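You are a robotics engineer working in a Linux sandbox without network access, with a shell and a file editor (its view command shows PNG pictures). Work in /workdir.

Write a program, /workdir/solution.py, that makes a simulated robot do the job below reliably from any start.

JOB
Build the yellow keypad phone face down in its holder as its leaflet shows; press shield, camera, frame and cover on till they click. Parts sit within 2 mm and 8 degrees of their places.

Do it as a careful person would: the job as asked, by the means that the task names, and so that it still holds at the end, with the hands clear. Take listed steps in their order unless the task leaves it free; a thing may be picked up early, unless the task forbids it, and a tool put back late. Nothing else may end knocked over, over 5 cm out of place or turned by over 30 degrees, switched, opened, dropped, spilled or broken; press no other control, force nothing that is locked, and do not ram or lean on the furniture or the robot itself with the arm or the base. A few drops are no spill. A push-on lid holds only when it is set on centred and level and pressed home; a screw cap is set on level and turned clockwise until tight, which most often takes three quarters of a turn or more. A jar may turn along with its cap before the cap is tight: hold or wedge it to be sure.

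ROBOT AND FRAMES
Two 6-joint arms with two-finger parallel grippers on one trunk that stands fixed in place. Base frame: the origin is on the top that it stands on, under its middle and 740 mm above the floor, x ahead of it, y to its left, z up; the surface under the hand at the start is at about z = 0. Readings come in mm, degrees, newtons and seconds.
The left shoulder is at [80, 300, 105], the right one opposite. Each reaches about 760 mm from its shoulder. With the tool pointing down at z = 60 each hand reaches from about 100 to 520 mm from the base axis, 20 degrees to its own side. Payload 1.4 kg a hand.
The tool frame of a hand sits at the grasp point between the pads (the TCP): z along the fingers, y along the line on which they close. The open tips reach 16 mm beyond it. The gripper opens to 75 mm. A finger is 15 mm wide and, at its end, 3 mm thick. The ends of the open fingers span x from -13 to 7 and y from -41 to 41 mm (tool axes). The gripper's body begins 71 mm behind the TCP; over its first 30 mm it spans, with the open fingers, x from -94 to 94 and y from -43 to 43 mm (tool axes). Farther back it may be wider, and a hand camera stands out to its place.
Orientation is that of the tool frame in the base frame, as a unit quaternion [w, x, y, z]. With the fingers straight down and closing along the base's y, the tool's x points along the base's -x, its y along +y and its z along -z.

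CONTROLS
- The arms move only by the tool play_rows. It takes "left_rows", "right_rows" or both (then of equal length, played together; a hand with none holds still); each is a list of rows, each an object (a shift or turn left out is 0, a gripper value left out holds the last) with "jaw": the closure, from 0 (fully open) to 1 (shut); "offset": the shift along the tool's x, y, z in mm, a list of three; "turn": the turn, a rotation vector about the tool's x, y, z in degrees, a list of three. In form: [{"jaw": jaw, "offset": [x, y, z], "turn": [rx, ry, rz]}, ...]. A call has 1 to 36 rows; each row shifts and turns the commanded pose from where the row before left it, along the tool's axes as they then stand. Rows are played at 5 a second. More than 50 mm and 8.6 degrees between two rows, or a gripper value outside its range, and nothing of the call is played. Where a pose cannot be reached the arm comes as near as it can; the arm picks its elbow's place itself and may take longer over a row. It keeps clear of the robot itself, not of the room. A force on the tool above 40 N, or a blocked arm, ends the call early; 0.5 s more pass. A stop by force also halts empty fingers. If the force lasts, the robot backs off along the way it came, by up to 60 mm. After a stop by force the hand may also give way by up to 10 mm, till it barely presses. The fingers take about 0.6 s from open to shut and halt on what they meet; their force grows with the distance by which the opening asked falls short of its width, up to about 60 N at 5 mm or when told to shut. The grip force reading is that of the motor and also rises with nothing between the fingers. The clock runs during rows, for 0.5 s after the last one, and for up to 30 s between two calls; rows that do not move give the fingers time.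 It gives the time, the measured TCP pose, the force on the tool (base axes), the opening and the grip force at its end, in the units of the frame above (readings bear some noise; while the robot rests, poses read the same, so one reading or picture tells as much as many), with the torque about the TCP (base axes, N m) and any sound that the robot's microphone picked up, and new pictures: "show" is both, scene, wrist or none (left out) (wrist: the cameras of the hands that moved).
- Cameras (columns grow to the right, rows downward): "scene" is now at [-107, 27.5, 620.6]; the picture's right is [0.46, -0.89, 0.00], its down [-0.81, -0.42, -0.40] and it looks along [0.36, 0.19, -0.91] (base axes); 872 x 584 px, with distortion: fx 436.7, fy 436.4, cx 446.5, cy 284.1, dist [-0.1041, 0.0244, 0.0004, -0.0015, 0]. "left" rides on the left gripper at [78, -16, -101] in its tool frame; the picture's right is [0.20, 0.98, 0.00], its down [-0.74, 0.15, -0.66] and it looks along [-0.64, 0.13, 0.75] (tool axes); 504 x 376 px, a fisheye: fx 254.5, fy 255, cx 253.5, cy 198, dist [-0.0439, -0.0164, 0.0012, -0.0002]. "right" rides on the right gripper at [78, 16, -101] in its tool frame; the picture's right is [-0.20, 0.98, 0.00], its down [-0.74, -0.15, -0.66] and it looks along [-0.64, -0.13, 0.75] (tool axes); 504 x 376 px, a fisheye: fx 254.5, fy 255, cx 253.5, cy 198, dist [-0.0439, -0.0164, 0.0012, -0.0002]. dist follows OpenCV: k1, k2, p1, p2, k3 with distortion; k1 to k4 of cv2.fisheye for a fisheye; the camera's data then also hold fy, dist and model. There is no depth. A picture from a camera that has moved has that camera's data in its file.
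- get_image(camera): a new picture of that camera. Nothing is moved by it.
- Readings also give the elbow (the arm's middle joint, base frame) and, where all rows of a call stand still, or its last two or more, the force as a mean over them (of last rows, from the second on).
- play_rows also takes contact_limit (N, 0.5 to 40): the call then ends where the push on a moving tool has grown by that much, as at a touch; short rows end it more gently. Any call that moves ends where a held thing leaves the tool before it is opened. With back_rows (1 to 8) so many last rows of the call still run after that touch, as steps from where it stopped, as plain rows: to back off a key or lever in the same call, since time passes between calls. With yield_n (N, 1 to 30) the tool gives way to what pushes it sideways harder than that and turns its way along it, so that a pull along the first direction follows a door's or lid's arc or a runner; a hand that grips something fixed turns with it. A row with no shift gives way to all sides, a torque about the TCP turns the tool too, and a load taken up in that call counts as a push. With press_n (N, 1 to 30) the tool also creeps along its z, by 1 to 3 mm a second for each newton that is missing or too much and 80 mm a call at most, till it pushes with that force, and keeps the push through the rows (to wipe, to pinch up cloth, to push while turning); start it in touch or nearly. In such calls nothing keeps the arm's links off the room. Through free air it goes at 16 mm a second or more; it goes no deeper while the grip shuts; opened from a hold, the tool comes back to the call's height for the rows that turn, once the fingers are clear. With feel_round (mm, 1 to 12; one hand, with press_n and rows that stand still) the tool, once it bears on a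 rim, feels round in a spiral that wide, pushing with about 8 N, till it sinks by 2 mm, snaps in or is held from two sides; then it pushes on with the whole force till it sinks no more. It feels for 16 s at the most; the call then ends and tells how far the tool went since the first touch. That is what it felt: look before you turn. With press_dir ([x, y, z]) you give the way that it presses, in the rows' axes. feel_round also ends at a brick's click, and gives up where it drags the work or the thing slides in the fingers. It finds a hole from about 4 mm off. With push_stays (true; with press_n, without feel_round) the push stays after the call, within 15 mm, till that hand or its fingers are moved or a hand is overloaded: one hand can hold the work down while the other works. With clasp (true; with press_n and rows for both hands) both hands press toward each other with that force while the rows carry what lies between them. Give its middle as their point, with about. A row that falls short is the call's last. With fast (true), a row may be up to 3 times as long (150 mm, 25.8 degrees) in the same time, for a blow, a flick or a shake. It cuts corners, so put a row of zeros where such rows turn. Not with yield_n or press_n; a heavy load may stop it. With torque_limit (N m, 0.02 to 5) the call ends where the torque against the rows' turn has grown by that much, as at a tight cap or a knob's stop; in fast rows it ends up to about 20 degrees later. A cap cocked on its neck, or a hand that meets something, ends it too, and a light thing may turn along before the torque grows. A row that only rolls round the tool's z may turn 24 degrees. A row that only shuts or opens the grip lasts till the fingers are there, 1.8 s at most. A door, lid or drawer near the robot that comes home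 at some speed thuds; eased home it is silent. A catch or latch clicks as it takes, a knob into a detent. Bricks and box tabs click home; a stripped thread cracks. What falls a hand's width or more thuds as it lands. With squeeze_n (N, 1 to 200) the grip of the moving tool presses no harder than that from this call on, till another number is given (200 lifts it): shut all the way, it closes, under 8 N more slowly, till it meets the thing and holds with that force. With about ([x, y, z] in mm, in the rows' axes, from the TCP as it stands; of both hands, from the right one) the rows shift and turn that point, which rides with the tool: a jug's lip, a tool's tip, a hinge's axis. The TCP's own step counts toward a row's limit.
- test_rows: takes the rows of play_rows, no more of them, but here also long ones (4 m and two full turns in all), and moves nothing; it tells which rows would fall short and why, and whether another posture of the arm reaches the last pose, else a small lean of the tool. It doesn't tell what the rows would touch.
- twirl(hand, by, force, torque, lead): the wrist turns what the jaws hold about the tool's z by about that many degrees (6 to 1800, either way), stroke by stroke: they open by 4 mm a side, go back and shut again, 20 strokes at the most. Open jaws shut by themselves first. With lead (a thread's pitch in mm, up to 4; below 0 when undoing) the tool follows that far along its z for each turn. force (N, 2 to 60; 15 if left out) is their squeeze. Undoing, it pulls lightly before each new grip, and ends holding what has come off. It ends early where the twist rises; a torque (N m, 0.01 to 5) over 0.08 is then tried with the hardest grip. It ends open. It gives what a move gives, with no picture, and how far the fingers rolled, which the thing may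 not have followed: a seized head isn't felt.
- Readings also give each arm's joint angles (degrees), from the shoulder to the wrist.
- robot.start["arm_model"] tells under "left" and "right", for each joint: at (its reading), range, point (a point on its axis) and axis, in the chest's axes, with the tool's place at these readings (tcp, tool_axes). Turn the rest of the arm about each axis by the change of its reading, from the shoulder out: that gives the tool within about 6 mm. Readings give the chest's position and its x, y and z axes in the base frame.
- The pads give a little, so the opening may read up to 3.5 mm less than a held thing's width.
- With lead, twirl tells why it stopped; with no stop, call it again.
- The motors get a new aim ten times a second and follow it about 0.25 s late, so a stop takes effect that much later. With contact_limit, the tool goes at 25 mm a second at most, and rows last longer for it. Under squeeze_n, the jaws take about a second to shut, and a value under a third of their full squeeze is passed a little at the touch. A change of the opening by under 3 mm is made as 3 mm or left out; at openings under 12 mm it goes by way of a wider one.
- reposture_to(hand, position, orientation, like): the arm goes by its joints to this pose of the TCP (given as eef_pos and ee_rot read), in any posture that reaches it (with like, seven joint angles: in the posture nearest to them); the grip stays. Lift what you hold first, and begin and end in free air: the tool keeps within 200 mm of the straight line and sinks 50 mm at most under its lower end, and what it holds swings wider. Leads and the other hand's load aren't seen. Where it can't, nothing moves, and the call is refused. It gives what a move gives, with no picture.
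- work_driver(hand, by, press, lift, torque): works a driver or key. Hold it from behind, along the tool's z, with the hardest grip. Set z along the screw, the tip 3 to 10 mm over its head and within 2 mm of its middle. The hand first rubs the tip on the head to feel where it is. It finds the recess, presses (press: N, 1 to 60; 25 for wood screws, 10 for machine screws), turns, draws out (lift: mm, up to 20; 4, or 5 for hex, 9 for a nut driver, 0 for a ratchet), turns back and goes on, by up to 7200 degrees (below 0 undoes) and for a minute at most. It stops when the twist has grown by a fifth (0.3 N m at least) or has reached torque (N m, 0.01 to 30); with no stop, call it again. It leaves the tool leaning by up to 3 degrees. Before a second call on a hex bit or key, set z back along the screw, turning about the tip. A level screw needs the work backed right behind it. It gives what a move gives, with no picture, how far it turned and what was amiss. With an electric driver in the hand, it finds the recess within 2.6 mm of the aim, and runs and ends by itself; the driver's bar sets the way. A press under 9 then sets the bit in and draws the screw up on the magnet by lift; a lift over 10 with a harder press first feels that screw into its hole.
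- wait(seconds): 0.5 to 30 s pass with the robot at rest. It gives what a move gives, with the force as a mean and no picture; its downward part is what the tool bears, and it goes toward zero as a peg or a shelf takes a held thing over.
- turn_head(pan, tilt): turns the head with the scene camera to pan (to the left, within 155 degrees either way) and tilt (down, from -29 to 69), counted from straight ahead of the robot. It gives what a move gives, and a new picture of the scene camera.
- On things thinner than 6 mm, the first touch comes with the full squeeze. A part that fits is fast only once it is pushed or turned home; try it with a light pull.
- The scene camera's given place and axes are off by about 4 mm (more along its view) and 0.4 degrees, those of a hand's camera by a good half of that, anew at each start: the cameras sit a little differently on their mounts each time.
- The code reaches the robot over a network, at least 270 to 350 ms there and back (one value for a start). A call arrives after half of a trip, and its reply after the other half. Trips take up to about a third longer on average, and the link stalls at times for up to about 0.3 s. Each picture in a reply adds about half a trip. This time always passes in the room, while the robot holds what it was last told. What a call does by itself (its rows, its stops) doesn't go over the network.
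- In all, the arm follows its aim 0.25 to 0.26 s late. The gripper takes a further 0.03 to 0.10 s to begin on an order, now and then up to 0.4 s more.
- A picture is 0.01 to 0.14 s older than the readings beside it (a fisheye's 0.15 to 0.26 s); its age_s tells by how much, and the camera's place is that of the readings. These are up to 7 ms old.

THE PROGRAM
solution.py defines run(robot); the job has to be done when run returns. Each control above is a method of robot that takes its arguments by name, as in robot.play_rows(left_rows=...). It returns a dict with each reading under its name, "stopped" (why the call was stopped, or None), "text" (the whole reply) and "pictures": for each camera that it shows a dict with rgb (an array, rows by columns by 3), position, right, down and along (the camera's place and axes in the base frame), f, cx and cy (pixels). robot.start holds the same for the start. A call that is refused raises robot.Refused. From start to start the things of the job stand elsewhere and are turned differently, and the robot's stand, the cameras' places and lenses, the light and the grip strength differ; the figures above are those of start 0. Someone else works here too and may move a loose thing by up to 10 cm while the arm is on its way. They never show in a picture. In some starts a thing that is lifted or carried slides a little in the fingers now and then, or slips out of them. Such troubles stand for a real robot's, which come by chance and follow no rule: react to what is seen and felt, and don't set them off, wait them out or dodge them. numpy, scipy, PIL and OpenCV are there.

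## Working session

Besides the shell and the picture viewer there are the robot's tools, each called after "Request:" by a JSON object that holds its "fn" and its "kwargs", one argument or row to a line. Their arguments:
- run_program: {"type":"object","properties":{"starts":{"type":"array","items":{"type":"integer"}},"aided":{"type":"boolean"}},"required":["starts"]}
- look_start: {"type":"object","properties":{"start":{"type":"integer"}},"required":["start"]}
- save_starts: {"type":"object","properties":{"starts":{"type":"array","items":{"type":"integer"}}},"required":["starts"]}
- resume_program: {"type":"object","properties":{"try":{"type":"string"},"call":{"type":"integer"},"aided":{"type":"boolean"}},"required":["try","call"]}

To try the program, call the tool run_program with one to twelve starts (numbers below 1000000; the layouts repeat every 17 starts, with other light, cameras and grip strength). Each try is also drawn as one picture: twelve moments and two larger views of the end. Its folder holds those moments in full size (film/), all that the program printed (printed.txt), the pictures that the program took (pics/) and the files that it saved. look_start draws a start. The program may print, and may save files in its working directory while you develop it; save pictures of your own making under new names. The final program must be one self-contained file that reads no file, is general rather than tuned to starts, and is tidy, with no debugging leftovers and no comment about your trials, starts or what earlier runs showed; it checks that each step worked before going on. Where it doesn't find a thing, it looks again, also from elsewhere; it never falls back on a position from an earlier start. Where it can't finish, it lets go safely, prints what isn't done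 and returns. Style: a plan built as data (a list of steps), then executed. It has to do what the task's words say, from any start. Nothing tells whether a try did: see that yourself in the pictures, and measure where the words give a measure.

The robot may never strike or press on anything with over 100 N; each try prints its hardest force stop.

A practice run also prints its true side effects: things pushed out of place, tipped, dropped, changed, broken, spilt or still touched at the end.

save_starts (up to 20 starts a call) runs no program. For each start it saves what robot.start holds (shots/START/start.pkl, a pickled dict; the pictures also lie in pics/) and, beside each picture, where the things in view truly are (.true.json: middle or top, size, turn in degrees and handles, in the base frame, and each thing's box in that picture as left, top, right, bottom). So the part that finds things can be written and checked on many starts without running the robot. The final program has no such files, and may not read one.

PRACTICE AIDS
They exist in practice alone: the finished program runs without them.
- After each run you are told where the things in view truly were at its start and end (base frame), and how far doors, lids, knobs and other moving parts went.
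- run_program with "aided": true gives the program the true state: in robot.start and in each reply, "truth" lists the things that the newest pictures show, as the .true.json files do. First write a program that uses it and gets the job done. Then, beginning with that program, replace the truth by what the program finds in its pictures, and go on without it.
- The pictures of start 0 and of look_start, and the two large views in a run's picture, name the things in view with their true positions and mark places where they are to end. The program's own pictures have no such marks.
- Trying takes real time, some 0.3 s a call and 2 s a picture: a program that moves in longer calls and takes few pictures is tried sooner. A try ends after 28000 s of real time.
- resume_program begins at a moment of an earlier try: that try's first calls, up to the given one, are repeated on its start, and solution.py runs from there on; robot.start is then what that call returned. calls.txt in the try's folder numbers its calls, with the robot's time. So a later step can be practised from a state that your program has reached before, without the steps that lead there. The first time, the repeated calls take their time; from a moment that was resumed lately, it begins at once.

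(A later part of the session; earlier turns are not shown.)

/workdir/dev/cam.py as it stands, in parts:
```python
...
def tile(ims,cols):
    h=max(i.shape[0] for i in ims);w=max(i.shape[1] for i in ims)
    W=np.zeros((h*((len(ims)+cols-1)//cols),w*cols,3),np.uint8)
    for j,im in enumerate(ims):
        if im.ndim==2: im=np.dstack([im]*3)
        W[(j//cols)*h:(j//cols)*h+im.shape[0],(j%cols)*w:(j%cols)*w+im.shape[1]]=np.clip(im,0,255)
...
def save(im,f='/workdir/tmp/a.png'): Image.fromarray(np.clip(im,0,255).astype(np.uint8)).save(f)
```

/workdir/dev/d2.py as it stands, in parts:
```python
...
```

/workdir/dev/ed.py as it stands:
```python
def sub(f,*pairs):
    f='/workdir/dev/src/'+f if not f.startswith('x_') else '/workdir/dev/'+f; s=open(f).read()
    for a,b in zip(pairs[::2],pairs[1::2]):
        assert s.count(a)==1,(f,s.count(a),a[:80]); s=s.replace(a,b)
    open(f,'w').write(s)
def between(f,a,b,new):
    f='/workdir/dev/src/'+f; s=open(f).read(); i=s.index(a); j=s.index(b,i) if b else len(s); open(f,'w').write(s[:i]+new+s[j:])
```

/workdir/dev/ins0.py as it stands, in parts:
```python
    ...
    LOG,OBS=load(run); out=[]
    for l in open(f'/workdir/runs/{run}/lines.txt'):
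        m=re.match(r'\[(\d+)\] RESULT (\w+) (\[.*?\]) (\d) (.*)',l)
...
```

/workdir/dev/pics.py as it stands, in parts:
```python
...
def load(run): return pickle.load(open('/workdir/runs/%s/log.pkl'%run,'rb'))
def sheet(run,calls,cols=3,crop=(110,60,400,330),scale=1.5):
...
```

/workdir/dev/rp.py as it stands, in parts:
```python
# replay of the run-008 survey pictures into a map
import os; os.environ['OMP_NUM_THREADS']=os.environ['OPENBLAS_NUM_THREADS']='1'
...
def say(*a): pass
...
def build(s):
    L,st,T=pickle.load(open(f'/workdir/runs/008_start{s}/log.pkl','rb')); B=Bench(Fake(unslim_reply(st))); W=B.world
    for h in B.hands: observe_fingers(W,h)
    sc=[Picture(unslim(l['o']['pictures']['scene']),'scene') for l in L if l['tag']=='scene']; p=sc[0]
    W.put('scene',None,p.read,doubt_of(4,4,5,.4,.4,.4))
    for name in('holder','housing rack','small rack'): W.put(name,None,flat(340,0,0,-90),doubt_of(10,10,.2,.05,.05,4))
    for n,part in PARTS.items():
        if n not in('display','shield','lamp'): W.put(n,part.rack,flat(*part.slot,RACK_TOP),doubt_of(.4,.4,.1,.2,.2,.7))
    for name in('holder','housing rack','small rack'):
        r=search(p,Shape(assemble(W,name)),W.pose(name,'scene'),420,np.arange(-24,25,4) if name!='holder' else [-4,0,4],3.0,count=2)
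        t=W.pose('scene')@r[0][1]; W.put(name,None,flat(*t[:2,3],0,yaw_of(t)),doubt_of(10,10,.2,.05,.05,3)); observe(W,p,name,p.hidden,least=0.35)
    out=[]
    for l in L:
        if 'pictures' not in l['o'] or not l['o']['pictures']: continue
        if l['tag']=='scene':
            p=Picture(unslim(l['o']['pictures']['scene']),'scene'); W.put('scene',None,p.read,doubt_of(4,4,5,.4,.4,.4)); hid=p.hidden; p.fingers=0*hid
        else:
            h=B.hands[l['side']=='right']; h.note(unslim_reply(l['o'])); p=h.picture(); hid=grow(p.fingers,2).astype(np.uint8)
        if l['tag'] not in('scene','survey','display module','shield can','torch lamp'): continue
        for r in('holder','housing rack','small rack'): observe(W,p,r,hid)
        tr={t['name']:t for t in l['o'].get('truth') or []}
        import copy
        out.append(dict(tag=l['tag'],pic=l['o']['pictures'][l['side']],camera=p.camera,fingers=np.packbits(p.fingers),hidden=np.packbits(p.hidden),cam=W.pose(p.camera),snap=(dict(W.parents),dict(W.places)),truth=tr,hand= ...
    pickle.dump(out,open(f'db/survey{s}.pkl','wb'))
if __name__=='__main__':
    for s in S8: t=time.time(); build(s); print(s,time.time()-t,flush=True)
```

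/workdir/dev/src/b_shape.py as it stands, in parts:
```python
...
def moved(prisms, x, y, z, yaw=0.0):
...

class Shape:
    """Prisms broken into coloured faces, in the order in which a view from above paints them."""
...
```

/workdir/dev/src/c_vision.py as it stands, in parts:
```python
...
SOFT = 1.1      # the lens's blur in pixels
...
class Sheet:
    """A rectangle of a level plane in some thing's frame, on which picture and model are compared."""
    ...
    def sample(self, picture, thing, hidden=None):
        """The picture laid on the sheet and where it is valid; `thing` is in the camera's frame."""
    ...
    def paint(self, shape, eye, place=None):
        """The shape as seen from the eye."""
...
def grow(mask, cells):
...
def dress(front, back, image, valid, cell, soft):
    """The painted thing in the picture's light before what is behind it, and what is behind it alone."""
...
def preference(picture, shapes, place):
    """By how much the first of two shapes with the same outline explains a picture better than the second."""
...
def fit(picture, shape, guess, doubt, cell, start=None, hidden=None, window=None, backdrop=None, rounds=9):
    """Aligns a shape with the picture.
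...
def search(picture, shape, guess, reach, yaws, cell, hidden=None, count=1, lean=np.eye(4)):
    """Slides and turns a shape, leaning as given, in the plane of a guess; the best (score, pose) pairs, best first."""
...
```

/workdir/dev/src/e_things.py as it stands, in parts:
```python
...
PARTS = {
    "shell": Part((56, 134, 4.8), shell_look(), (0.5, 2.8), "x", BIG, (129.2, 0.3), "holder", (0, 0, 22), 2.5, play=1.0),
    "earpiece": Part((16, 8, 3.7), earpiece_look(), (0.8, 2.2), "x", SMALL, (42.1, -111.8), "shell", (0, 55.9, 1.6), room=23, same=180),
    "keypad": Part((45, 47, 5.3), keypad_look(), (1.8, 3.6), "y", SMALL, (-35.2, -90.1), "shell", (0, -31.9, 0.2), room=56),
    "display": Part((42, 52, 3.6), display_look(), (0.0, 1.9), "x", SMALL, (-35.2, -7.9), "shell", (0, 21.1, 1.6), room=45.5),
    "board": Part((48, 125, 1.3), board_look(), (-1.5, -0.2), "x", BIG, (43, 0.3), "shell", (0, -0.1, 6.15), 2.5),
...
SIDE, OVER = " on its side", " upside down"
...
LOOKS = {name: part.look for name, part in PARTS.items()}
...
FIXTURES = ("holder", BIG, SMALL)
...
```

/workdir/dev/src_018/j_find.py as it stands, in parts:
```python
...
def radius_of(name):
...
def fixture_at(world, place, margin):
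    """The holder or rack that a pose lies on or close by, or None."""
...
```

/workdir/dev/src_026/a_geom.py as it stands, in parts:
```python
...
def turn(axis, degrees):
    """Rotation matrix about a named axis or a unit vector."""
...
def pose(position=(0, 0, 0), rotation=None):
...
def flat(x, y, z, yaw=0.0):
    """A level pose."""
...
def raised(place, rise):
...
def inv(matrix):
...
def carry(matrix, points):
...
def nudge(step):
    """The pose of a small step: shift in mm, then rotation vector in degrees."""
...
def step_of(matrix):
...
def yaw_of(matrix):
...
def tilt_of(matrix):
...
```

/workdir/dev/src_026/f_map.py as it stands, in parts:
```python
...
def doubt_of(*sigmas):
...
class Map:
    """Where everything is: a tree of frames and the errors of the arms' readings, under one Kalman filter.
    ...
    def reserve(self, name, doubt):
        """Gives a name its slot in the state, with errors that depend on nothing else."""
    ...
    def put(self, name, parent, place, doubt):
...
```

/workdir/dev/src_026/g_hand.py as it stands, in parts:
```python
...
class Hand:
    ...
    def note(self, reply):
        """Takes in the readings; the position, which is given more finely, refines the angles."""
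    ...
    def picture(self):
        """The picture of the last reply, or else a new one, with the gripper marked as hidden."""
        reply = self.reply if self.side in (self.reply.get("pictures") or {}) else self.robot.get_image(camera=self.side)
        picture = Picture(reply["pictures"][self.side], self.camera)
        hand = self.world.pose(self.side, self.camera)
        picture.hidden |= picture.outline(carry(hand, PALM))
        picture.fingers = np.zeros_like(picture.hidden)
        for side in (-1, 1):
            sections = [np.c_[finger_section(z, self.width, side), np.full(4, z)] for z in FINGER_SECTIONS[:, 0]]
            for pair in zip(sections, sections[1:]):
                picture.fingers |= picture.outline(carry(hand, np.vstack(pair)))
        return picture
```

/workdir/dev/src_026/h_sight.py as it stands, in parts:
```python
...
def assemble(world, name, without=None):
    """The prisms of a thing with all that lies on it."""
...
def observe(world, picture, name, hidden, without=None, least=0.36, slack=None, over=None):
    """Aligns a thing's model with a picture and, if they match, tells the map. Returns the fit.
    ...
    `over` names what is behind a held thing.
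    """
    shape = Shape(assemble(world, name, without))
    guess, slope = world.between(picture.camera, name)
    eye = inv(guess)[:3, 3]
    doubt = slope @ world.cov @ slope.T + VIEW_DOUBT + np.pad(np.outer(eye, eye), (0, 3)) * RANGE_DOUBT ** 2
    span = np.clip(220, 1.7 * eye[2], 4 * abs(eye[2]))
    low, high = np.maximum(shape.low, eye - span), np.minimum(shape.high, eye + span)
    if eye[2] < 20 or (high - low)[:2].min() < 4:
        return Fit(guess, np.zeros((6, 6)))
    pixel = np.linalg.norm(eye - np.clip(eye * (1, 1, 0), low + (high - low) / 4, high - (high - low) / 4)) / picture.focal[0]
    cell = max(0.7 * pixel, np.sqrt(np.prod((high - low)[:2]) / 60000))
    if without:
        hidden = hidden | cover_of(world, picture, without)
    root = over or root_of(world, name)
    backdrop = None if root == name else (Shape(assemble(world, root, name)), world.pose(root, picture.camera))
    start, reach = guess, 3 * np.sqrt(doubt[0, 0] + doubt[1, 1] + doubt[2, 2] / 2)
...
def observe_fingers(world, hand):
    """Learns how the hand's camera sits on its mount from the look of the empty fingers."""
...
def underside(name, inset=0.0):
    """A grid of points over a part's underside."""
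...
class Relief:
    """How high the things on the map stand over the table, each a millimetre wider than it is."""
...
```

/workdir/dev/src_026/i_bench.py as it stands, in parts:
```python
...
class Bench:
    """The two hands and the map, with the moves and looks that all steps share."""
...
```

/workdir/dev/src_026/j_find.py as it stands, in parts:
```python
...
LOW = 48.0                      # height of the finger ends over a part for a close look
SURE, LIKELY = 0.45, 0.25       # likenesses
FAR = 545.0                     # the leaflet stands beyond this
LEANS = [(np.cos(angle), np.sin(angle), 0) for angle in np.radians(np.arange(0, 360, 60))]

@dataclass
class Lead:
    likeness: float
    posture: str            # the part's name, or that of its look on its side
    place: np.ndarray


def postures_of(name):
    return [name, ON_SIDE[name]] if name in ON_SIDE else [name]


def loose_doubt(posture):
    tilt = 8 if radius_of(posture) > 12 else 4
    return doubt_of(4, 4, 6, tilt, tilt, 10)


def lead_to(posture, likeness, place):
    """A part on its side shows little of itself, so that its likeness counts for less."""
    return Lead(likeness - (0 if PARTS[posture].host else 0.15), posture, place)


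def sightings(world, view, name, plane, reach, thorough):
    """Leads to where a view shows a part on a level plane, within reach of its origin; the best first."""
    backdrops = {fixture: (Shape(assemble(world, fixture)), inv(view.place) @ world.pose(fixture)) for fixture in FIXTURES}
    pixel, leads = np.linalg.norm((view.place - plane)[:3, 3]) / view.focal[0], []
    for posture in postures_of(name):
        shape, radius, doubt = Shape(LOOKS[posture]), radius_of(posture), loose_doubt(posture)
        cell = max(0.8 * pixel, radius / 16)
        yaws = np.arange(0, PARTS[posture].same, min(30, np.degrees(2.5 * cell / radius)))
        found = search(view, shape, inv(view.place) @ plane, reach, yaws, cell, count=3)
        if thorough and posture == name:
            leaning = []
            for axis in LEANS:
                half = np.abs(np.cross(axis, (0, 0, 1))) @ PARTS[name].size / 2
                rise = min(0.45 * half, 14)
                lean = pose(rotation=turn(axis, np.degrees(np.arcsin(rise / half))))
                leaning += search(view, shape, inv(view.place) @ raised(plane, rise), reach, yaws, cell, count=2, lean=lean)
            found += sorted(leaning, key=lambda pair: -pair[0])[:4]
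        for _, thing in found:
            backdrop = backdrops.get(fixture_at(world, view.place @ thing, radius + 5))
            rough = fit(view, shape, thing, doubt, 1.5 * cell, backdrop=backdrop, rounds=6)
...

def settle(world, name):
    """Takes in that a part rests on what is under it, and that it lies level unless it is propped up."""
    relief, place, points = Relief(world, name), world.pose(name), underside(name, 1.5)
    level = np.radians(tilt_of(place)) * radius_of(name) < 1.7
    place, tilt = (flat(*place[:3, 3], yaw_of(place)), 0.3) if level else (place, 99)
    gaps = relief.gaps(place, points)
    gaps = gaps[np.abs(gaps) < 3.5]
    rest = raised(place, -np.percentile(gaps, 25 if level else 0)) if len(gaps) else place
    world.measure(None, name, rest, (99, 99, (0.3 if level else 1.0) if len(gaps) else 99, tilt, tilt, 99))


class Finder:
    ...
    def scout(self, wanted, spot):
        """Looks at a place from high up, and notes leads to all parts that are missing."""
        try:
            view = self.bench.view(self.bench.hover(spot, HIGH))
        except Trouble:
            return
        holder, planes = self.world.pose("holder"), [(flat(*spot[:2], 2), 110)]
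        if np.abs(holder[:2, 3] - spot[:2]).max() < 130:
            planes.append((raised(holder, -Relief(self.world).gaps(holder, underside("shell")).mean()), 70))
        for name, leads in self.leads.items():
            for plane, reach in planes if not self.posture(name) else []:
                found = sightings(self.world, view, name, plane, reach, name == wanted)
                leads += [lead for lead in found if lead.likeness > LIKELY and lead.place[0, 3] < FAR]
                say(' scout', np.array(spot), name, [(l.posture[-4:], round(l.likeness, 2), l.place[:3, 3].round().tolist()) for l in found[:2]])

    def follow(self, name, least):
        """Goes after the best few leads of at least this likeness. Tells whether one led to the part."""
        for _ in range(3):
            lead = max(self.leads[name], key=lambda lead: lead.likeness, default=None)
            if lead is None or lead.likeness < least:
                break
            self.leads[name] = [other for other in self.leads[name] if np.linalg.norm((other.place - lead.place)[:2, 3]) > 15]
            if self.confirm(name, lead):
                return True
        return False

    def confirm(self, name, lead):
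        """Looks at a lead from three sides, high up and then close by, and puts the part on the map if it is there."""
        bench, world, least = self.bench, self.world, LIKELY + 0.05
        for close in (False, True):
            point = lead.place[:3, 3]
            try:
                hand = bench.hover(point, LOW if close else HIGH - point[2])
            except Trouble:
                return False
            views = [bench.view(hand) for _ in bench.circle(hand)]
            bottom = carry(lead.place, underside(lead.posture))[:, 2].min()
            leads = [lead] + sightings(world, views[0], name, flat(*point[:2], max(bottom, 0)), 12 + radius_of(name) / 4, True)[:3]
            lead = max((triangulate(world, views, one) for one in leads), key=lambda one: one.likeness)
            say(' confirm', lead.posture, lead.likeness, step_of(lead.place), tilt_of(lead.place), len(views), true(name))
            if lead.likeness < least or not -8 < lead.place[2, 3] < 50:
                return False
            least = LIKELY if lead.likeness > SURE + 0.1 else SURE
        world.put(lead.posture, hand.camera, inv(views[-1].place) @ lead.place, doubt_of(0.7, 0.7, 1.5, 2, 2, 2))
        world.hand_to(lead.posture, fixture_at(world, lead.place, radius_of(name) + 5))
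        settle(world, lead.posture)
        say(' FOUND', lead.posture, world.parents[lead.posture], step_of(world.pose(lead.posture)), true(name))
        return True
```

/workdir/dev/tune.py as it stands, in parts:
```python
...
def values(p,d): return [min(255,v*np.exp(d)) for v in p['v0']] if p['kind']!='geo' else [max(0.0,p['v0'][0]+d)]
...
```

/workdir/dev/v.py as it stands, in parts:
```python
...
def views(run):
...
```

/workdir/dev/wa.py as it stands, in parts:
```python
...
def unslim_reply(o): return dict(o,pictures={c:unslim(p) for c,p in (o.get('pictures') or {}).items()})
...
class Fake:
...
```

```bash
cd /workdir/dev; python - <<'E'
from ed import *
between('j_find.py','@dataclass\nclass Lead','def settle','''@dataclass
class Lead:
    promise: float
    posture: str            # the part's name, with the way that it lies unless that is the right way up
    place: np.ndarray


def postures_of(name):
    return [posture for posture in (name, name + SIDE, name + OVER) if posture in PARTS]


def loose_doubt(posture):
    tilt = 8 if radius_of(posture) > 12 else 4
    return doubt_of(4, 4, 6, tilt, tilt, 10)


def leans(posture, place):
    return np.radians(tilt_of(place)) * radius_of(posture) > 1.7


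def promise(posture, found):
    """How surely a fit shows a part. On its side or upside down, it shows little but its outline and colour."""
    bare = 0.75 * found.outline * min(1.0, found.seen / 0.6)
    likeness = found.likeness if PARTS[posture].host else max(found.likeness, bare) - 0.08
    return likeness * found.tone * np.clip(found.match / 0.4, 0, 1)


def resting_places(relief, eye, posture, place):
    """A pose, and the one on the same line of sight at which the part lies on top of something else."""
    top, points = carry(place, (0, 0, PARTS[posture].size[2])), underside(posture) / 3
    for rise in np.arange(40 - place[2, 3], 3, -1):
        nearer = pose((eye - top) * rise / (eye - top)[2]) @ place
        if np.median(relief.gaps(nearer, points)) < 0.5:
            return [place, nearer]
    return [place]


def sightings(world, view, postures, plane, reach, leaning):
    """Leads to where a view shows a part on or over a level plane, within reach of its origin; the best first."""
    backdrops = {fixture: (Shape(assemble(world, fixture)), inv(view.place) @ world.pose(fixture)) for fixture in FIXTURES}
    pixel, relief, leads = np.linalg.norm((view.place - plane)[:3, 3]) / view.focal[0], Relief(world), []
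    for posture in postures:
        shape, radius, doubt = Shape(LOOKS[posture]), radius_of(posture), loose_doubt(posture)
        cell = max(0.8 * pixel, radius / 16)
        yaws = np.arange(0, PARTS[posture].same, min(30, np.degrees(2.5 * cell / radius)))
        places = [place for _, thing in search(view, shape, inv(view.place) @ plane, reach, yaws, cell, count=3)
                  for place in resting_places(relief, view.place[:3, 3], posture, view.place @ thing)]
        propped = []
        for axis in LEANS if leaning and not posture.endswith(SIDE) else []:
            half = np.abs(np.cross(axis, (0, 0, 1))) @ PARTS[posture].size / 2
            rise = min(0.45 * half, 14)
            lean = pose(rotation=turn(axis, np.degrees(np.arcsin(rise / half))))
            propped += search(view, shape, inv(view.place) @ raised(plane, rise), reach, yaws, cell, count=2, lean=lean)
        for place in places + [view.place @ thing for _, thing in sorted(propped, key=lambda pair: -pair[0])[:4]]:
            backdrop, thing = backdrops.get(fixture_at(world, place, radius + 5)), inv(view.place) @ place
            rough = fit(view, shape, thing, doubt, 1.5 * cell, backdrop=backdrop, rounds=6)
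            fine = fit(view, shape, thing, doubt, max(0.7 * pixel, radius / 50), rough.place, backdrop=backdrop, rounds=6)
            leads.append(Lead(promise(posture, fine) - 0.04 * leans(posture, place), posture, view.place @ fine.place))
    return sorted(leads, key=lambda lead: -lead.promise)


def triangulate(world, views, lead):
    """A lead as several views bear it out, worked out on a map of its own."""
    sketch, posture = Map(), lead.posture
    for name in LOOKS:
        if name in world.places:
            sketch.put(name, world.parents[name], world.places[name], np.zeros((6, 6)))
    parent = fixture_at(world, lead.place, radius_of(posture) + 5)
    sketch.put(posture, parent, inv(world.pose(parent)) @ lead.place, loose_doubt(posture))
    for _ in range(2):
        sketch.reserve(posture, loose_doubt(posture))
        promises = []
        for view in views:
            sketch.put(view.camera, None, view.place, doubt_of(0.3, 0.3, 0.3, 0.08, 0.08, 0.08))
            found = observe(sketch, view, posture, None, least=0.25)
            promises.append(promise(posture, found) * found.taken)
    place = sketch.pose(posture)
    return Lead(np.sort(promises)[-2:].mean() - oddness(Relief(world), posture, place), posture, place)


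def oddness(relief, posture, place):
    """What speaks against a pose: that the part would be sunk in something, afloat, or leaning on nothing."""
    points = underside(posture, 1.5)
    gaps, upper = relief.gaps(place, points), points @ place[2, :3] > 0
    propped = 0.03 + 0.08 * (gaps[upper].min() > 2) if leans(posture, place) else 0
    return propped + np.interp(-np.median(gaps), (2, 5), (0, 0.4)) + np.interp(gaps.min(), (3, 8), (0, 0.1))


def weigh_up(world, views, name, lead):
    """The lead that several views bear out best, of those near a given one."""
    bottom = max(carry(lead.place, underside(lead.posture))[:, 2].min(), 0)
    near = sightings(world, views[0], postures_of(name), flat(*lead.place[:2, 3], bottom), 12 + radius_of(name) / 4, True)
    kinds = {(other.posture, leans(other.posture, other.place)): other for other in reversed(near)}
    rivals = near[:3] + [other for other in kinds.values() if other.promise > near[0].promise - 0.2]
    leads = [triangulate(world, views, one) for one in {id(one): one for one in [lead] + rivals}.values()]
    return max(leads, key=lambda one: one.promise)


def right_way(views, name, lead):
    """A lead, turned over if the marks of the part's top are not on the face where it has them."""
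    if name + OVER not in PARTS:
        return lead
    standing = lead.posture == name + SIDE
    other = lead.posture if standing else name if lead.posture == name + OVER else name + OVER
    shapes = Shape(LOOKS[lead.posture]), Shape(moved(LOOKS[other], 0, 0, 0, 180 * standing))
    votes = np.array([preference(view, shapes, inv(view.place) @ lead.place) for view in views])
    say('  way', lead.posture, votes[:, 0].sum() / votes[:, 1].sum(), votes[:, 0] / (votes[:, 1] + 1e-6), votes[:, 1])
    if votes[:, 0].sum() > 0:
        return lead
    return Lead(lead.promise, other, lead.place @ flat(0, 0, 0, 180 * standing))


''')
sub('j_find.py','''    level = np.radians(tilt_of(place)) * radius_of(name) < 1.7
''','''    level = not leans(name, place)
''',
'''                found = sightings(self.world, view, name, plane, reach, name == wanted)
                leads += [lead for lead in found if lead.likeness > LIKELY and lead.place[0, 3] < FAR]''',
'''                found = sightings(self.world, view, postures_of(name) if name == wanted else [name], plane, reach, name == wanted)
                leads += [lead for lead in found if lead.promise > LIKELY and lead.place[0, 3] < FAR]''',
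"round(l.likeness, 2)","round(float(l.promise), 2)",
'''        """Goes after the best few leads of at least this likeness. Tells whether one led to the part."""''',
'''        """Goes after the best few leads of at least this promise. Tells whether one led to the part."""''',
'''            lead = max(self.leads[name], key=lambda lead: lead.likeness, default=None)
            if lead is None or lead.likeness < least:''','''            lead = max(self.leads[name], key=lambda lead: lead.promise, default=None)
            if lead is None or lead.promise < least:''',
'''            bottom = carry(lead.place, underside(lead.posture))[:, 2].min()
            leads = [lead] + sightings(world, views[0], name, flat(*point[:2], max(bottom, 0)), 12 + radius_of(name) / 4, True)[:3]
            lead = max((triangulate(world, views, one) for one in leads), key=lambda one: one.likeness)
            say(' confirm', lead.posture, lead.likeness,''','''            lead = weigh_up(world, views, name, lead)
            say(' confirm', lead.posture, lead.promise,''',
'''            if lead.likeness < least or not -8 < lead.place[2, 3] < 50:
                return False
            least = LIKELY if lead.likeness > SURE + 0.1 else SURE
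''','''            if lead.promise < least or not -8 < lead.place[2, 3] < 50:
                return False
            least = LIKELY if lead.promise > SURE + 0.1 else SURE
        lead = right_way(views, name, lead)
''',
"SURE, LIKELY = 0.45, 0.25       # likenesses","SURE, LIKELY = 0.45, 0.25       # how well a picture shows a part, where 1 is perfectly")
E
cat > cf.py <<'E'
# replay of the confirms in the logs
from rp import *
from pics import load
import multiprocessing as mp, re, sys
def views_of(run,LOG,OBS,B,calls):
    out=[]
    for i in calls:
        O=[o for o in OBS if o['i']==i and o['name'] in FIXTURES]
        if not O or O[-1]['camera'].split()[0] not in LOG[i][2]['pictures']: continue
        o=O[-1]; h=B.hands[o['camera'].startswith('right')]
        if LOG[i][0]!='get_image': h.note(unslim_reply(LOG[i][2]))
        else: h.reply=unslim_reply(LOG[i][2])
        p=h.picture(); p.hidden|=grow(p.fingers,2); p.place=o['snap'][1][o['name']]@inv(o['root']); out.append(p)
    W=Map()
    for n in o['snap'][1]:
        if n in LOOKS: W.put(n,o['snap'][0][n],o['snap'][1][n],np.zeros((6,6)))
    return W,out
def setup(run):
    LOG,OBS=load(run); B=Bench(Fake(unslim_reply(LOG[0][2])))
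    for h in B.hands: observe_fingers(B.world,h)
    return LOG,OBS,B
def cases(run):
    for l in open(f'/workdir/runs/{run}/lines.txt'):
        m=re.match(r'\[(\d+)\]  confirm ([a-z ]+) ([-\d.e]+) \[([^\]]*)\] ([\d.]+) (\d) (.*)',l)
        if m: yield int(m[1]),m[2],float(m[3]),np.array(m[4].split(),float),float(m[5]),int(m[6]),eval(m[7])
NOTE=[]
def job(a):
    run,only=a; LOG,OBS,B=setup(run); out=[]
    import w; w.say=lambda *a:NOTE.append(' '.join(('%.2f'%x if isinstance(x,float) else str(x)) for x in a))
    for i,posture,lk,st,tilt,n,tr in cases(run):
        name=posture.split()[0]
        if tr[0] is None or tr[0][2]<-100 or only and not eval(only): continue
        calls=[j for j in range(i,i-8,-1) if LOG[j][2]['pictures']][:n][::-1]
        W,V=views_of(run,LOG,OBS,B,calls); t0=time.time(); NOTE.clear()
        L=weigh_up(W,V,name,Lead(lk,posture,nudge(st))); L=right_way(V,name,L); c=carry(L.place,(0,0,PARTS[L.posture].size[2]/2)); d=np.linalg.norm(c-tr[0])
        out.append(f'{run} {i} {"TRUE " if d<5 else "false"} was {posture} {lk:.2f} t{tilt:.0f} now {L.posture} {L.promise:.2f} t{tilt_of(L.place):.0f} y{yaw_of(L.place):.0f} d{d:.1f} | truth y{tr[2]:.0f} t{tr[3]} |{NOTE[-1][-62:] if NOTE else ""} {time.time()-t0:.0f}s')
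    return out
if __name__=='__main__':
    runs=sorted(r.split('/')[-1] for p in sys.argv[1].split(',') for r in glob.glob('/workdir/runs/'+p+'*'))
    with mp.Pool(2) as P:
        for o in P.imap(job,[(r,sys.argv[2] if len(sys.argv)>2 else None) for r in runs]): print('\n'.join(o),flush=True)
E
nproc; time python cf.py 026 "name in ('lamp','camera','shield','motor')"
```

```text
2
026_start0 186 TRUE  was shield 0.87 t1 now shield 0.86 t1 y174 d2.8 | truth y-6 t0 | way shield 2.72 [2.82 2.7  2.68] [ 9238.5   5182.71 18622.53] 3s
026_start0 189 TRUE  was shield 0.91 t1 now shield 0.89 t1 y174 d2.5 | truth y-6 t0 | way shield 2.31 [2.4  2.85 2.16] [31446.14 14542.86 67053.23] 3s
026_start0 233 TRUE  was motor 0.78 t24 now motor 0.80 t4 y97 d3.1 | truth y-82 t0 |ay motor 0.90 [1.   0.85 0.87] [ 65626.93  38311.95 174620.66] 3s
026_start0 236 TRUE  was motor 0.84 t6 now motor 0.84 t6 y99 d3.1 | truth y-82 t0 |  way motor 1.07 [1.17 1.01 0.95] [72571.62 21615.25 49465.58] 3s
026_start0 286 false was lamp 0.19 t29 now lamp on its side 0.00 t0 y157 d208.5 | truth y88 t0 |on its side 0.03 [ 4.7   1.15 -0.94] [  16.85 1103.82 1354.28] 3s
026_start0 301 false was lamp on its side 0.25 t7 now lamp upside down -0.03 t5 y4 d168.2 | truth y88 t0 |upside down 1.05 [1.06 1.02 1.05] [20081.49 13962.84 27843.38] 2s
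026_start0 305 false was lamp 0.00 t28 now lamp upside down 0.00 t1 y5 d212.6 | truth y88 t0 |mp upside down 1.12 [1.01 1.14 1.27] [2442.27 2888.3  1338.23] 3s
026_start0 308 false was lamp on its side 0.21 t1 now lamp on its side 0.00 t1 y82 d196.3 | truth y88 t0 |mp on its side 0.96 [1.   0.83 0.96] [7623.13 2785.49 4275.55] 1s
026_start0 337 false was lamp on its side 0.42 t2 now lamp on its side 0.00 t2 y11 d227.2 | truth y88 t0 |its side 0.42 [ 0.49 -2.25  1.3 ] [  889.33  7575.27 23082.44] 4s
026_start0 340 false was lamp 0.14 t4 now lamp 0.10 t4 y1 d217.7 | truth y88 t0 |  way lamp 0.10 [-0.24  1.38 -1.15] [3494.43 3331.01 2439.23] 4s
026_start0 343 false was lamp 0.25 t37 now lamp upside down 0.00 t1 y66 d232.7 | truth y88 t0 |ay lamp -1.34 [-1.67 -1.48 -1.08] [ 7098.62  5762.19 11831.38] 4s
026_start0 346 false was lamp 0.19 t30 now lamp on its side 0.00 t0 y116 d222.7 | truth y88 t0 |on its side 2.90 [ 3.73  2.27 -2.6 ] [ 920.59 1195.78    2.1 ] 5s
026_start1 211 TRUE  was shield 0.71 t3 now shield 0.71 t3 y141 d1.3 | truth y141 t0 |  way shield 0.70 [0.76 0.67 0.68] [5112.05 8922.96 4377.4 ] 3s
026_start1 214 TRUE  was shield 0.86 t1 now shield 0.86 t1 y141 d1.1 | truth y141 t0 | way shield 0.92 [0.96 0.88 0.91] [17887.77 19614.09 10224.99] 3s
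026_start1 263 TRUE  was lamp 0.78 t26 now lamp 0.75 t2 y76 d0.9 | truth y-12 t0 |  way lamp 0.43 [0.52 0.37 0.41] [13926.3  18508.22 15264.49] 2s
026_start1 266 TRUE  was lamp 0.82 t21 now lamp 0.82 t17 y79 d1.3 | truth y-12 t0 |  way lamp 0.75 [0.83 0.7  0.7 ] [30523.36 26258.12 28487.69] 3s
026_start14 184 TRUE  was camera 0.60 t30 now camera upside down 0.62 t9 y32 d1.2 | truth y-150 t180 |ra upside down 0.45 [0.41 0.53 0.36] [1628.12 2596.32 1724.37] 3s
026_start14 187 TRUE  was camera 0.52 t19 now camera upside down 0.51 t14 y28 d1.0 | truth y-150 t180 |way camera -0.68 [-0.68 -0.61 -0.74] [1721.54 2271.15 2424.29] 3s
026_start14 275 TRUE  was camera 0.60 t26 now camera 0.58 t24 y7 d2.2 | truth y-92 t23 |  way camera 0.51 [0.52 0.2  0.93] [5060.15 5788.65 4126.4 ] 4s
026_start14 278 TRUE  was camera 0.62 t26 now camera 0.58 t25 y-1 d2.5 | truth y-92 t23 | way camera 0.48 [0.64 0.09 0.65] [10472.74  7582.47  7853.51] 5s
026_start14 317 TRUE  was shield 0.87 t2 now shield 0.87 t2 y151 d1.2 | truth y-29 t0 |  way shield 2.04 [1.96 1.87 2.3 ] [7324.4  6113.02 6441.74] 4s
026_start14 320 TRUE  was shield 0.89 t0 now shield 0.89 t0 y151 d0.9 | truth y-29 t0 | way shield 2.12 [2.45 2.08 1.94] [12917.04 11648.22 19720.45] 7s
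026_start14 374 TRUE  was lamp on its side 0.68 t2 now lamp upside down 0.23 t1 y-10 d2.7 | truth y151 t90 |upside down 0.69 [0.66 1.02 0.34] [11561.34 15636.11 14030.97] 2s
026_start14 377 TRUE  was lamp on its side 0.67 t1 now lamp upside down 0.34 t1 y60 d2.2 | truth y151 t90 |upside down 0.81 [0.77 0.99 0.63] [25979.13 35789.19 30119.31] 3s
026_start14 395 TRUE  was lamp 0.33 t28 now lamp upside down 0.72 t5 y-5 d1.2 | truth y-95 t180 |upside down 1.05 [1.   1.06 1.05] [14513.92 27211.07 25748.46] 2s
026_start14 398 TRUE  was lamp 0.34 t8 now lamp upside down 0.72 t3 y84 d1.3 | truth y-95 t180 |upside down 0.99 [0.98 1.01 0.99] [25958.38 43203.23 42138.8 ] 3s
026_start14 402 TRUE  was lamp 0.02 t1 now lamp upside down 0.68 t29 y-3 d1.7 | truth y-95 t180 |upside down 1.03 [0.99 1.06 1.05] [40842.1  31787.39 40510.45] 2s
026_start14 407 false was lamp 0.24 t27 now lamp on its side 0.00 t0 y-156 d200.8 | truth y-95 t180 |p on its side -0.26 [-1.45  1.03 -1.34] [ 39.54 477.17 525.15] 4s
026_start14 411 TRUE  was lamp on its side 0.23 t2 now lamp upside down 0.73 t4 y-4 d1.2 | truth y-95 t180 |upside down 1.05 [1.02 1.06 1.08] [18348.65 28671.63 21729.46] 2s
026_start14 414 false was lamp 0.29 t2 now lamp 0.07 t2 y67 d158.2 | truth y-95 t180 |  way lamp 0.62 [0.49 0.76 0.64] [7292.6  5671.24 7257.54] 4s
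026_start14 417 false was lamp 0.00 t28 now lamp on its side 0.00 t0 y44 d157.5 | truth y-95 t180 |mp on its side 0.25 [2.09 0.17 0.15] [ 167.87 2892.91  576.8 ] 4s
026_start14 428 false was lamp 0.22 t4 now lamp on its side 0.00 t1 y24 d202.0 | truth y-95 t180 |on its side 0.11 [-0.9   1.15 -1.77] [  70.55 1567.33  834.8 ] 4s
026_start14 439 false was lamp 0.35 t29 now lamp upside down 0.00 t1 y57 d161.2 | truth y-95 t180 |  way lamp -1.02 [-1.07 -0.99 -1.  ] [5883.44 5211.04 4390.76] 4s
026_start14 442 false was lamp 0.32 t32 now lamp upside down 0.01 t1 y7 d160.4 | truth y-95 t180 |mp upside down 1.21 [1.2  1.15 1.29] [7887.15 8459.12 5668.12] 5s
026_start14 445 TRUE  was lamp 0.33 t22 now lamp upside down 0.70 t3 y-7 d1.1 | truth y-95 t180 |upside down 1.04 [1.01 1.07 1.02] [15233.48 30153.41 29457.56] 2s
026_start14 448 TRUE  was lamp 0.36 t9 now lamp upside down 0.74 t5 y-5 d1.2 | truth y-95 t180 |upside down 0.99 [0.96 1.01 1.  ] [28248.9  29257.43 41124.52] 3s
026_start14 451 false was lamp 0.37 t30 now lamp upside down -0.07 t1 y64 d164.9 | truth y-95 t180 |  way lamp -1.47 [-1.58 -1.64 -1.13] [5983.38 4869.83 4196.58] 3s
026_start14 454 false was lamp 0.36 t30 now lamp -0.05 t2 y4 d158.6 | truth y-95 t180 |  way lamp 0.51 [0.38 0.74 0.39] [10827.32  8518.59  5829.72] 4s
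026_start14 466 false was lamp 0.00 t24 now lamp upside down -0.06 t1 y-1 d165.6 | truth y-95 t180 |ay lamp -1.53 [-1.35 -2.1  -1.46] [12860.08  5050.63  7543.51] 2s
026_start14 473 false was lamp 0.20 t30 now lamp upside down 0.01 t5 y3 d202.8 | truth y-95 t180 |mp upside down 2.10 [2.26 2.01 2.07] [2302.42 3015.55 4279.16] 5s
026_start14 489 false was lamp 0.18 t28 now lamp on its side 0.00 t0 y118 d225.8 | truth y-95 t180 | lamp on its side 4.53 [4.39 6.08 3.87] [565.29 281.23 543.09] 5s
026_start14 492 TRUE  was lamp on its side 0.31 t3 now lamp upside down 0.73 t4 y85 d1.0 | truth y-95 t180 |upside down 1.03 [0.99 1.03 1.05] [19046.64 30733.96 24140.05] 1s
026_start14 495 TRUE  was lamp 0.38 t9 now lamp upside down 0.75 t5 y86 d1.1 | truth y-95 t180 |upside down 1.00 [0.97 1.   1.02] [23819.31 34750.19 38789.23] 2s
026_start14 498 false was lamp 0.00 t0 now lamp upside down 0.00 t0 y-90 d167.4 | truth y-95 t180 |  way lamp -0.22 [ 0.6  -1.21  0.1 ] [7616.43 7882.06 4962.45] 3s
026_start8 223 TRUE  was shield 0.54 t19 now shield 0.52 t20 y-178 d2.1 | truth y1 t30 | way shield 0.72 [ 0.52 -0.25  1.46] [2390.69 2071.62 3399.06] 5s
026_start8 226 TRUE  was shield 0.69 t30 now shield 0.66 t30 y-178 d1.4 | truth y1 t30 | way shield 1.35 [1.3  0.33 1.9 ] [ 8711.54  7679.81 15218.47] 6s
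026_start8 239 TRUE  was shield 0.58 t19 now shield 0.55 t20 y1 d1.8 | truth y1 t30 | way shield 0.77 [ 0.53 -0.24  1.44] [2628.67 2392.04 4529.98] 4s
026_start8 242 TRUE  was shield 0.71 t30 now shield 0.68 t30 y-178 d1.4 | truth y1 t30 | way shield 1.31 [1.07 0.28 1.86] [ 8970.72  6423.6  16259.63] 5s
026_start8 256 TRUE  was shield 0.68 t26 now shield 0.64 t26 y-178 d2.0 | truth y1 t30 |  way shield 1.43 [1.36 0.92 1.72] [2778.87 2752.37 5726.72] 5s
026_start8 259 TRUE  was shield 0.69 t30 now shield 0.66 t30 y2 d1.5 | truth y1 t30 | way shield 1.29 [1.17 0.55 1.94] [10250.03  7790.33 10879.84] 4s
026_start8 272 TRUE  was shield 0.68 t28 now shield 0.65 t28 y-177 d1.8 | truth y2 t30 |  way shield 1.37 [0.96 0.5  2.18] [3218.88 3057.95 4894.65] 4s
026_start8 275 TRUE  was shield 0.70 t29 now shield 0.67 t29 y-177 d1.9 | truth y2 t30 | way shield 1.19 [1.11 0.26 1.83] [ 8615.03  7939.99 12567.57] 4s
026_start8 324 TRUE  was lamp 0.89 t2 now lamp 0.89 t3 y59 d1.0 | truth y-32 t0 |  way lamp 0.70 [0.69 0.69 0.74] [22745.61 15771.01 12035.41] 2s
026_start8 327 TRUE  was lamp 0.87 t1 now lamp 0.87 t16 y54 d1.5 | truth y-32 t0 |  way lamp 1.03 [0.95 1.07 1.07] [30540.75 26452.5  33681.61] 2s
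real	1m50.617s
user	2m56.091s
sys	0m1.630s
```

```bash
cd /workdir/dev; cat > dbg.py <<'E'
from cf import *
def render(p,W,posture,place,cell=0.25):
    sh=Shape(LOOKS[posture]); T=inv(p.place)@place; s=Sheet(sh.low-9,sh.high+9,sh.level,cell); im,val=s.sample(p,T); eye=inv(T)[:3,3]; f=s.paint(sh,eye)
    fx=fixture_at(W,place,25); back=fx and s.paint(Shape(assemble(W,fx)),eye,inv(place)@W.pose(fx))
    m,_=dress(f,back,im,val,cell,SOFT*np.linalg.norm(eye)/p.focal[0]/cell)
    return cv2.resize(np.hstack([im[::-1],m[::-1]]).clip(0,255).astype(np.uint8),None,fx=2,fy=2)
if __name__=='__main__':
    run='026_start14'; LOG,OBS,B=setup(run); W,V=views_of(run,LOG,OBS,B,[375,376,377]); ims=[]
    for yaw in(150.3,-29.7):
        P=flat(439.46,-346.2,0.2,yaw); po='lamp'+SIDE
        for p in V:
            f=fit(p,Shape(LOOKS[po]),inv(p.place)@P,doubt_of(1,1,1,1,1,3),0.45); print(yaw,f.match,f.seen,f.pattern,f.outline,f.tone); ims.append(render(p,W,po,P))
        L=triangulate(W,V,Lead(0,po,P)); print(L.promise,step_of(L.place),oddness(Relief(W),po,L.place),Relief(W).gaps(L.place,underside(po,1.5)))
    save(tile(ims,3))
E
python dbg.py; grep -v "   see" ../runs/026_start8/lines.txt | awk -F'[][]' '($2>=226 && $2<=285)' | cut -c1-200
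```

```text
150.3 0.919862687587738 0.9999999403953552 0.9110587239265442 0.7913167476654053 0.9995967149734497
150.3 0.8754417896270752 0.9999999403953552 0.3393522799015045 0.5810335874557495 0.9817142486572266
150.3 0.9000327587127686 0.9999999403953552 0.7519365549087524 0.7947124242782593 0.9997681975364685
0.0 [ 439.46 -346.2     0.2    -0.      0.    150.3 ] 0.0 [0.2 0.2 0.2 0.2 0.2 0.2 0.2 0.2 0.2 0.2 0.2 0.2 0.2 0.2 0.2 0.2 0.2 0.2]
-29.7 0.9236952066421509 0.9999999403953552 0.47984305024147034 0.7974064350128174 0.9992634057998657
-29.7 0.9116753339767456 0.9999999403953552 0.9695911407470703 0.5822179317474365 0.9985878467559814
-29.7 0.9389470815658569 0.9999999403953552 0.6881204843521118 0.8027392625808716 0.9980565905570984
0.0 [ 439.46 -346.2     0.2    -0.     -0.    -29.7 ] 0.0 [0.2 0.2 0.2 0.2 0.2 0.2 0.2 0.2 0.2 0.2 0.2 0.2 0.2 0.2 0.2 0.2 0.2 0.2]
[226]  confirm shield 0.69 [ 470.67 -355.37    9.78    6.69   45.85 -172.02] 30.15 3 [[471.0, -355.0, 11.0], [4.0, 18.0], 1.0, 30]
[226]  FOUND shield small rack [ 470.58 -355.59    9.96    6.69   45.85 -172.03] [[471.0, -355.0, 11.0], [4.0, 18.0], 1.0, 30]
[226] right shield kind (0, 90) hold [ 0.   0.9  0.9  0.   0.  90. ] open 38 clear 1.41 to board [ 7.  33.2  1.2  0.   0.   0. ] cost 22.23
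[229]   feel shield 13.60
[233] TROUBLE the fingers do not get round the shield
[236]  scout [ 460.   -355.27    0.  ] shield [('ield', 0.61, [471.0, -355.0, 9.0]), ('ield', 0.61, [472.0, -355.0, 8.0])]
[236]  scout [ 460.   -355.27    0.  ] lamp [('lamp', np.float32(0.03), [456.0, -332.0, 2.0]), ('lamp', 0.01, [506.0, -351.0, 2.0])]
[239]  confirm shield 0.58 [ 471.44 -355.41    7.9     6.2    29.37 -176.71] 19.28 3 [[471.0, -355.0, 11.0], [4.0, 18.0], 1.0, 30]
[242]  confirm shield 0.71 [ 470.71 -355.34    9.84    6.3    46.13 -171.86] 30.31 3 [[471.0, -355.0, 11.0], [4.0, 18.0], 1.0, 30]
[242]  FOUND shield small rack [ 470.65 -355.51   10.02    6.3    46.13 -171.87] [[471.0, -355.0, 11.0], [4.0, 18.0], 1.0, 30]
[242] right shield kind (0, 90) hold [ 0.   0.9  0.9  0.   0.  90. ] open 38 clear 0.42 to board [ 7.  33.2  1.2  0.   0.   0. ] cost 37.88
[246]   feel shield 12.61
[250] TROUBLE the fingers do not get round the shield
[253]  scout [ 460.  -355.3    0. ] shield [('ield', 0.56, [471.0, -355.0, 8.0]), ('ield', 0.55, [471.0, -355.0, 9.0])]
[253]  scout [ 460.  -355.3    0. ] lamp [('lamp', np.float32(0.01), [455.0, -333.0, 2.0]), ('lamp', 0.01, [507.0, -351.0, 2.0])]
[256]  confirm shield 0.68 [ 470.31 -355.73   10.32    6.02   39.69 -173.93] 25.99 3 [[471.0, -355.0, 11.0], [4.0, 18.0], 1.0, 30]
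[259]  confirm shield 0.69 [ 470.77 -355.42   10.01   29.92   -4.99    1.89] 30.33 3 [[471.0, -355.0, 11.0], [4.0, 18.0], 1.0, 30]
[259]  FOUND shield small rack [ 470.74 -355.62   10.24   29.92   -4.99    1.88] [[471.0, -355.0, 11.0], [4.0, 18.0], 1.0, 30]
[259] right shield kind (0, 270) hold [ -0.   -0.9   0.9  -0.   -0.  -90. ] open 38 clear 0.85 to board [  7.   33.2   1.2   0.    0.  180. ] cost 21.27
[262]   feel shield 10.71
[266] TROUBLE the fingers do not get round the shield
[269]  scout [ 460.   -355.57    0.  ] shield [('ield', 0.46, [470.0, -356.0, 10.0]), ('ield', 0.46, [470.0, -356.0, 10.0])]
[269]  scout [ 460.   -355.57    0.  ] lamp [('lamp', np.float32(0.02), [455.0, -333.0, 2.0]), ('lamp', 0.0, [506.0, -352.0, 2.0])]
[272]  confirm shield 0.68 [ 470.45 -356.6     9.34    7.88   42.28 -171.58] 28.13 3 [[471.0, -356.0, 10.0], [3.0, 18.0], 2.0, 30]
[275]  confirm shield 0.70 [ 470.7  -356.78    9.18    7.28   43.51 -171.12] 28.90 3 [[471.0, -356.0, 10.0], [3.0, 18.0], 2.0, 30]
[275]  FOUND shield small rack [ 470.64 -357.11    9.63    7.29   43.51 -171.12] [[471.0, -356.0, 10.0], [3.0, 18.0], 2.0, 30]
[275] right shield kind (1, 270) hold [ -0.89   0.     2.01  15.69  -0.   179.32] open 30 clear 1.57 to board [ 7.  33.2  1.2  0.   0.   0. ] cost 40.78
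[278]   feel shield 0.17
[280]   pick err [-0.97  0.16 -0.85 -0.12 -0.32 -0.28]
[282]   in hand [-1.05 -0.02 -0.54  0.01 -0.1   0.01] 17.40
[283]   in hand [-1.14 -0.03 -0.49  0.01 -0.25  0.04] 17.40
```

View /workdir/tmp/a.png

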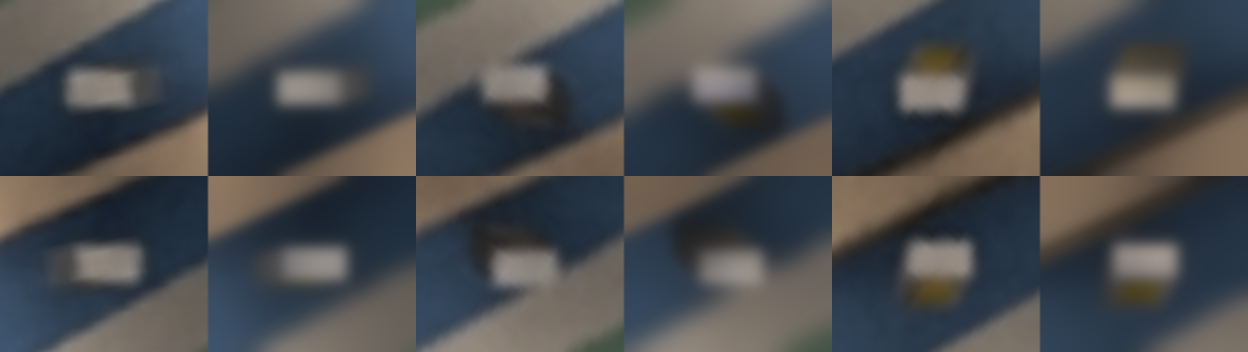

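```bash
cd /workdir/dev; python - <<'E'
from ed import *
sub('h_sight.py',"(high - low)[:2].min() < 4:","(high - low)[:2].min() < 3:")
from pics import *
sheet('026_start8',[224,227,228,229,262,278],crop=(60,20,460,340),scale=1.2)
E
python d2.py 026_start8 227 233; grep "   see" ../runs/026_start8/lines.txt | awk -F'[][]' '($2>=227 && $2<=231)' | cut -c1-200
```

```text
227 r 22 moved [-16.4   2.1   8.9  -1.8 -28.3 101.6] edge-was [-16.84   2.83   8.67  -1.72 -29.03 101.87] end-new [-0.08 -0.22 -0.7   0.39 -0.35 -0.19] [ 482.  -362.3   61.8] [0.1, 0.4, -0.4] 37.7
228 r 5 moved [-0.2  3.3 -1.4  1.2 -1.1 -0.7] edge-was [-0.45  4.4  -2.81  1.94 -1.77 -1.08] end-new [ 0.11  0.11 -0.93  0.4  -0.26  0.08] [ 480.9 -360.8   47. ] [0.3, -0.9, -0.7] 37.7
229 r 9 moved [ 0.   1.7 -1.   0.9 -0.2 -0.1] edge-was [ 0.04  4.52 -0.68  0.36 -0.19 -0.06] end-new [ 0.04  2.82  0.32 -0.54  0.01  0.04] [ 480.4 -360.2   40.7] [-2.6, 0.9, 7.0] 37.6
230 r 4 moved [-0.1  0.6 -1.1  1.  -0.8 -0.4] edge-was [ 0.03  2.78 -0.71  0.39 -1.09 -0.07] end-new [ 0.12  1.2   0.4  -0.62  0.15  0.34] [ 481.3 -360.    42.8] [-4.1, 1.9, 3.2] 37.6
231 r 4 moved [-0.1  0.5 -1.   0.9 -0.2 -0.1] edge-was [-0.01  3.59 -0.67  0.37 -0.05 -0.05] end-new [ 0.09  2.12  0.27 -0.5   0.15  0.04] [ 481.8 -360.    43.7] [-3.2, 1.9, 5.2] 37.6
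232 r 4 moved [ 0.   0.9 -1.6  1.5 -0.2 -0.2] edge-was [ 0.06  4.52 -0.71  0.39 -0.06 -0.04] end-new [ 0.06  2.64  0.87 -1.11  0.14  0.15] [ 482.2 -360.1   45.2] [-3.1, 0.9, 6.2] 37.6
233 r 4 moved [-0.1  0.8 -1.4  1.3 -0.7 -0.3] edge-was [ 0.01  5.32 -0.75  0.4  -0.05 -0.06] end-new [ 0.12  3.51  0.66 -0.9   0.64  0.25] [ 483.  -359.8   47.2] [-0.4, -0.4, 9.4] 37.6
[227]    see small rack m 0.78 l 0.84 v 0.77 s 1.65 [-0.6   0.69  0.94 -0.11  0.11  0.02]
[227]    see shield m 0.94 l 0.59 v 1.00 s 0.87 [-0.55 -0.29 -0.08 -0.75 -0.06  0.12]
[228]    see small rack m 0.78 l 0.84 v 0.73 s 1.80 [ 0.03 -0.24  1.06 -0.1   0.04  0.01]
[228]    see shield m 0.94 l 0.58 v 1.00 s 0.85 [ 0.22 -0.02 -0.03 -0.68 -0.39 -0.28]
[229]    see small rack m 0.76 l 0.84 v 0.68 s 1.97 [-0.31 -0.15  0.8  -0.24  0.06  0.02]
[229]    see shield m 0.92 l 0.55 v 1.00 s 0.48 [ 0.03 -0.06 -0.13 -0.27 -0.12  0.01]
[230]    see small rack m 0.77 l 0.85 v 0.73 s 2.09 [ 0.05 -0.15  1.14 -0.23  0.02  0.07]
[230]    see shield m 0.92 l 0.59 v 1.00 s 0.44 [-0.05  0.08 -0.04 -0.23  0.02  0.  ]
[231]    see small rack m 0.78 l 0.85 v 0.75 s 1.42 [-0.13  0.2   0.7  -0.19  0.01 -0.01]
[231]    see shield m 0.92 l 0.56 v 1.00 s 0.25 [-0.    0.06 -0.1  -0.07 -0.15 -0.05]
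```

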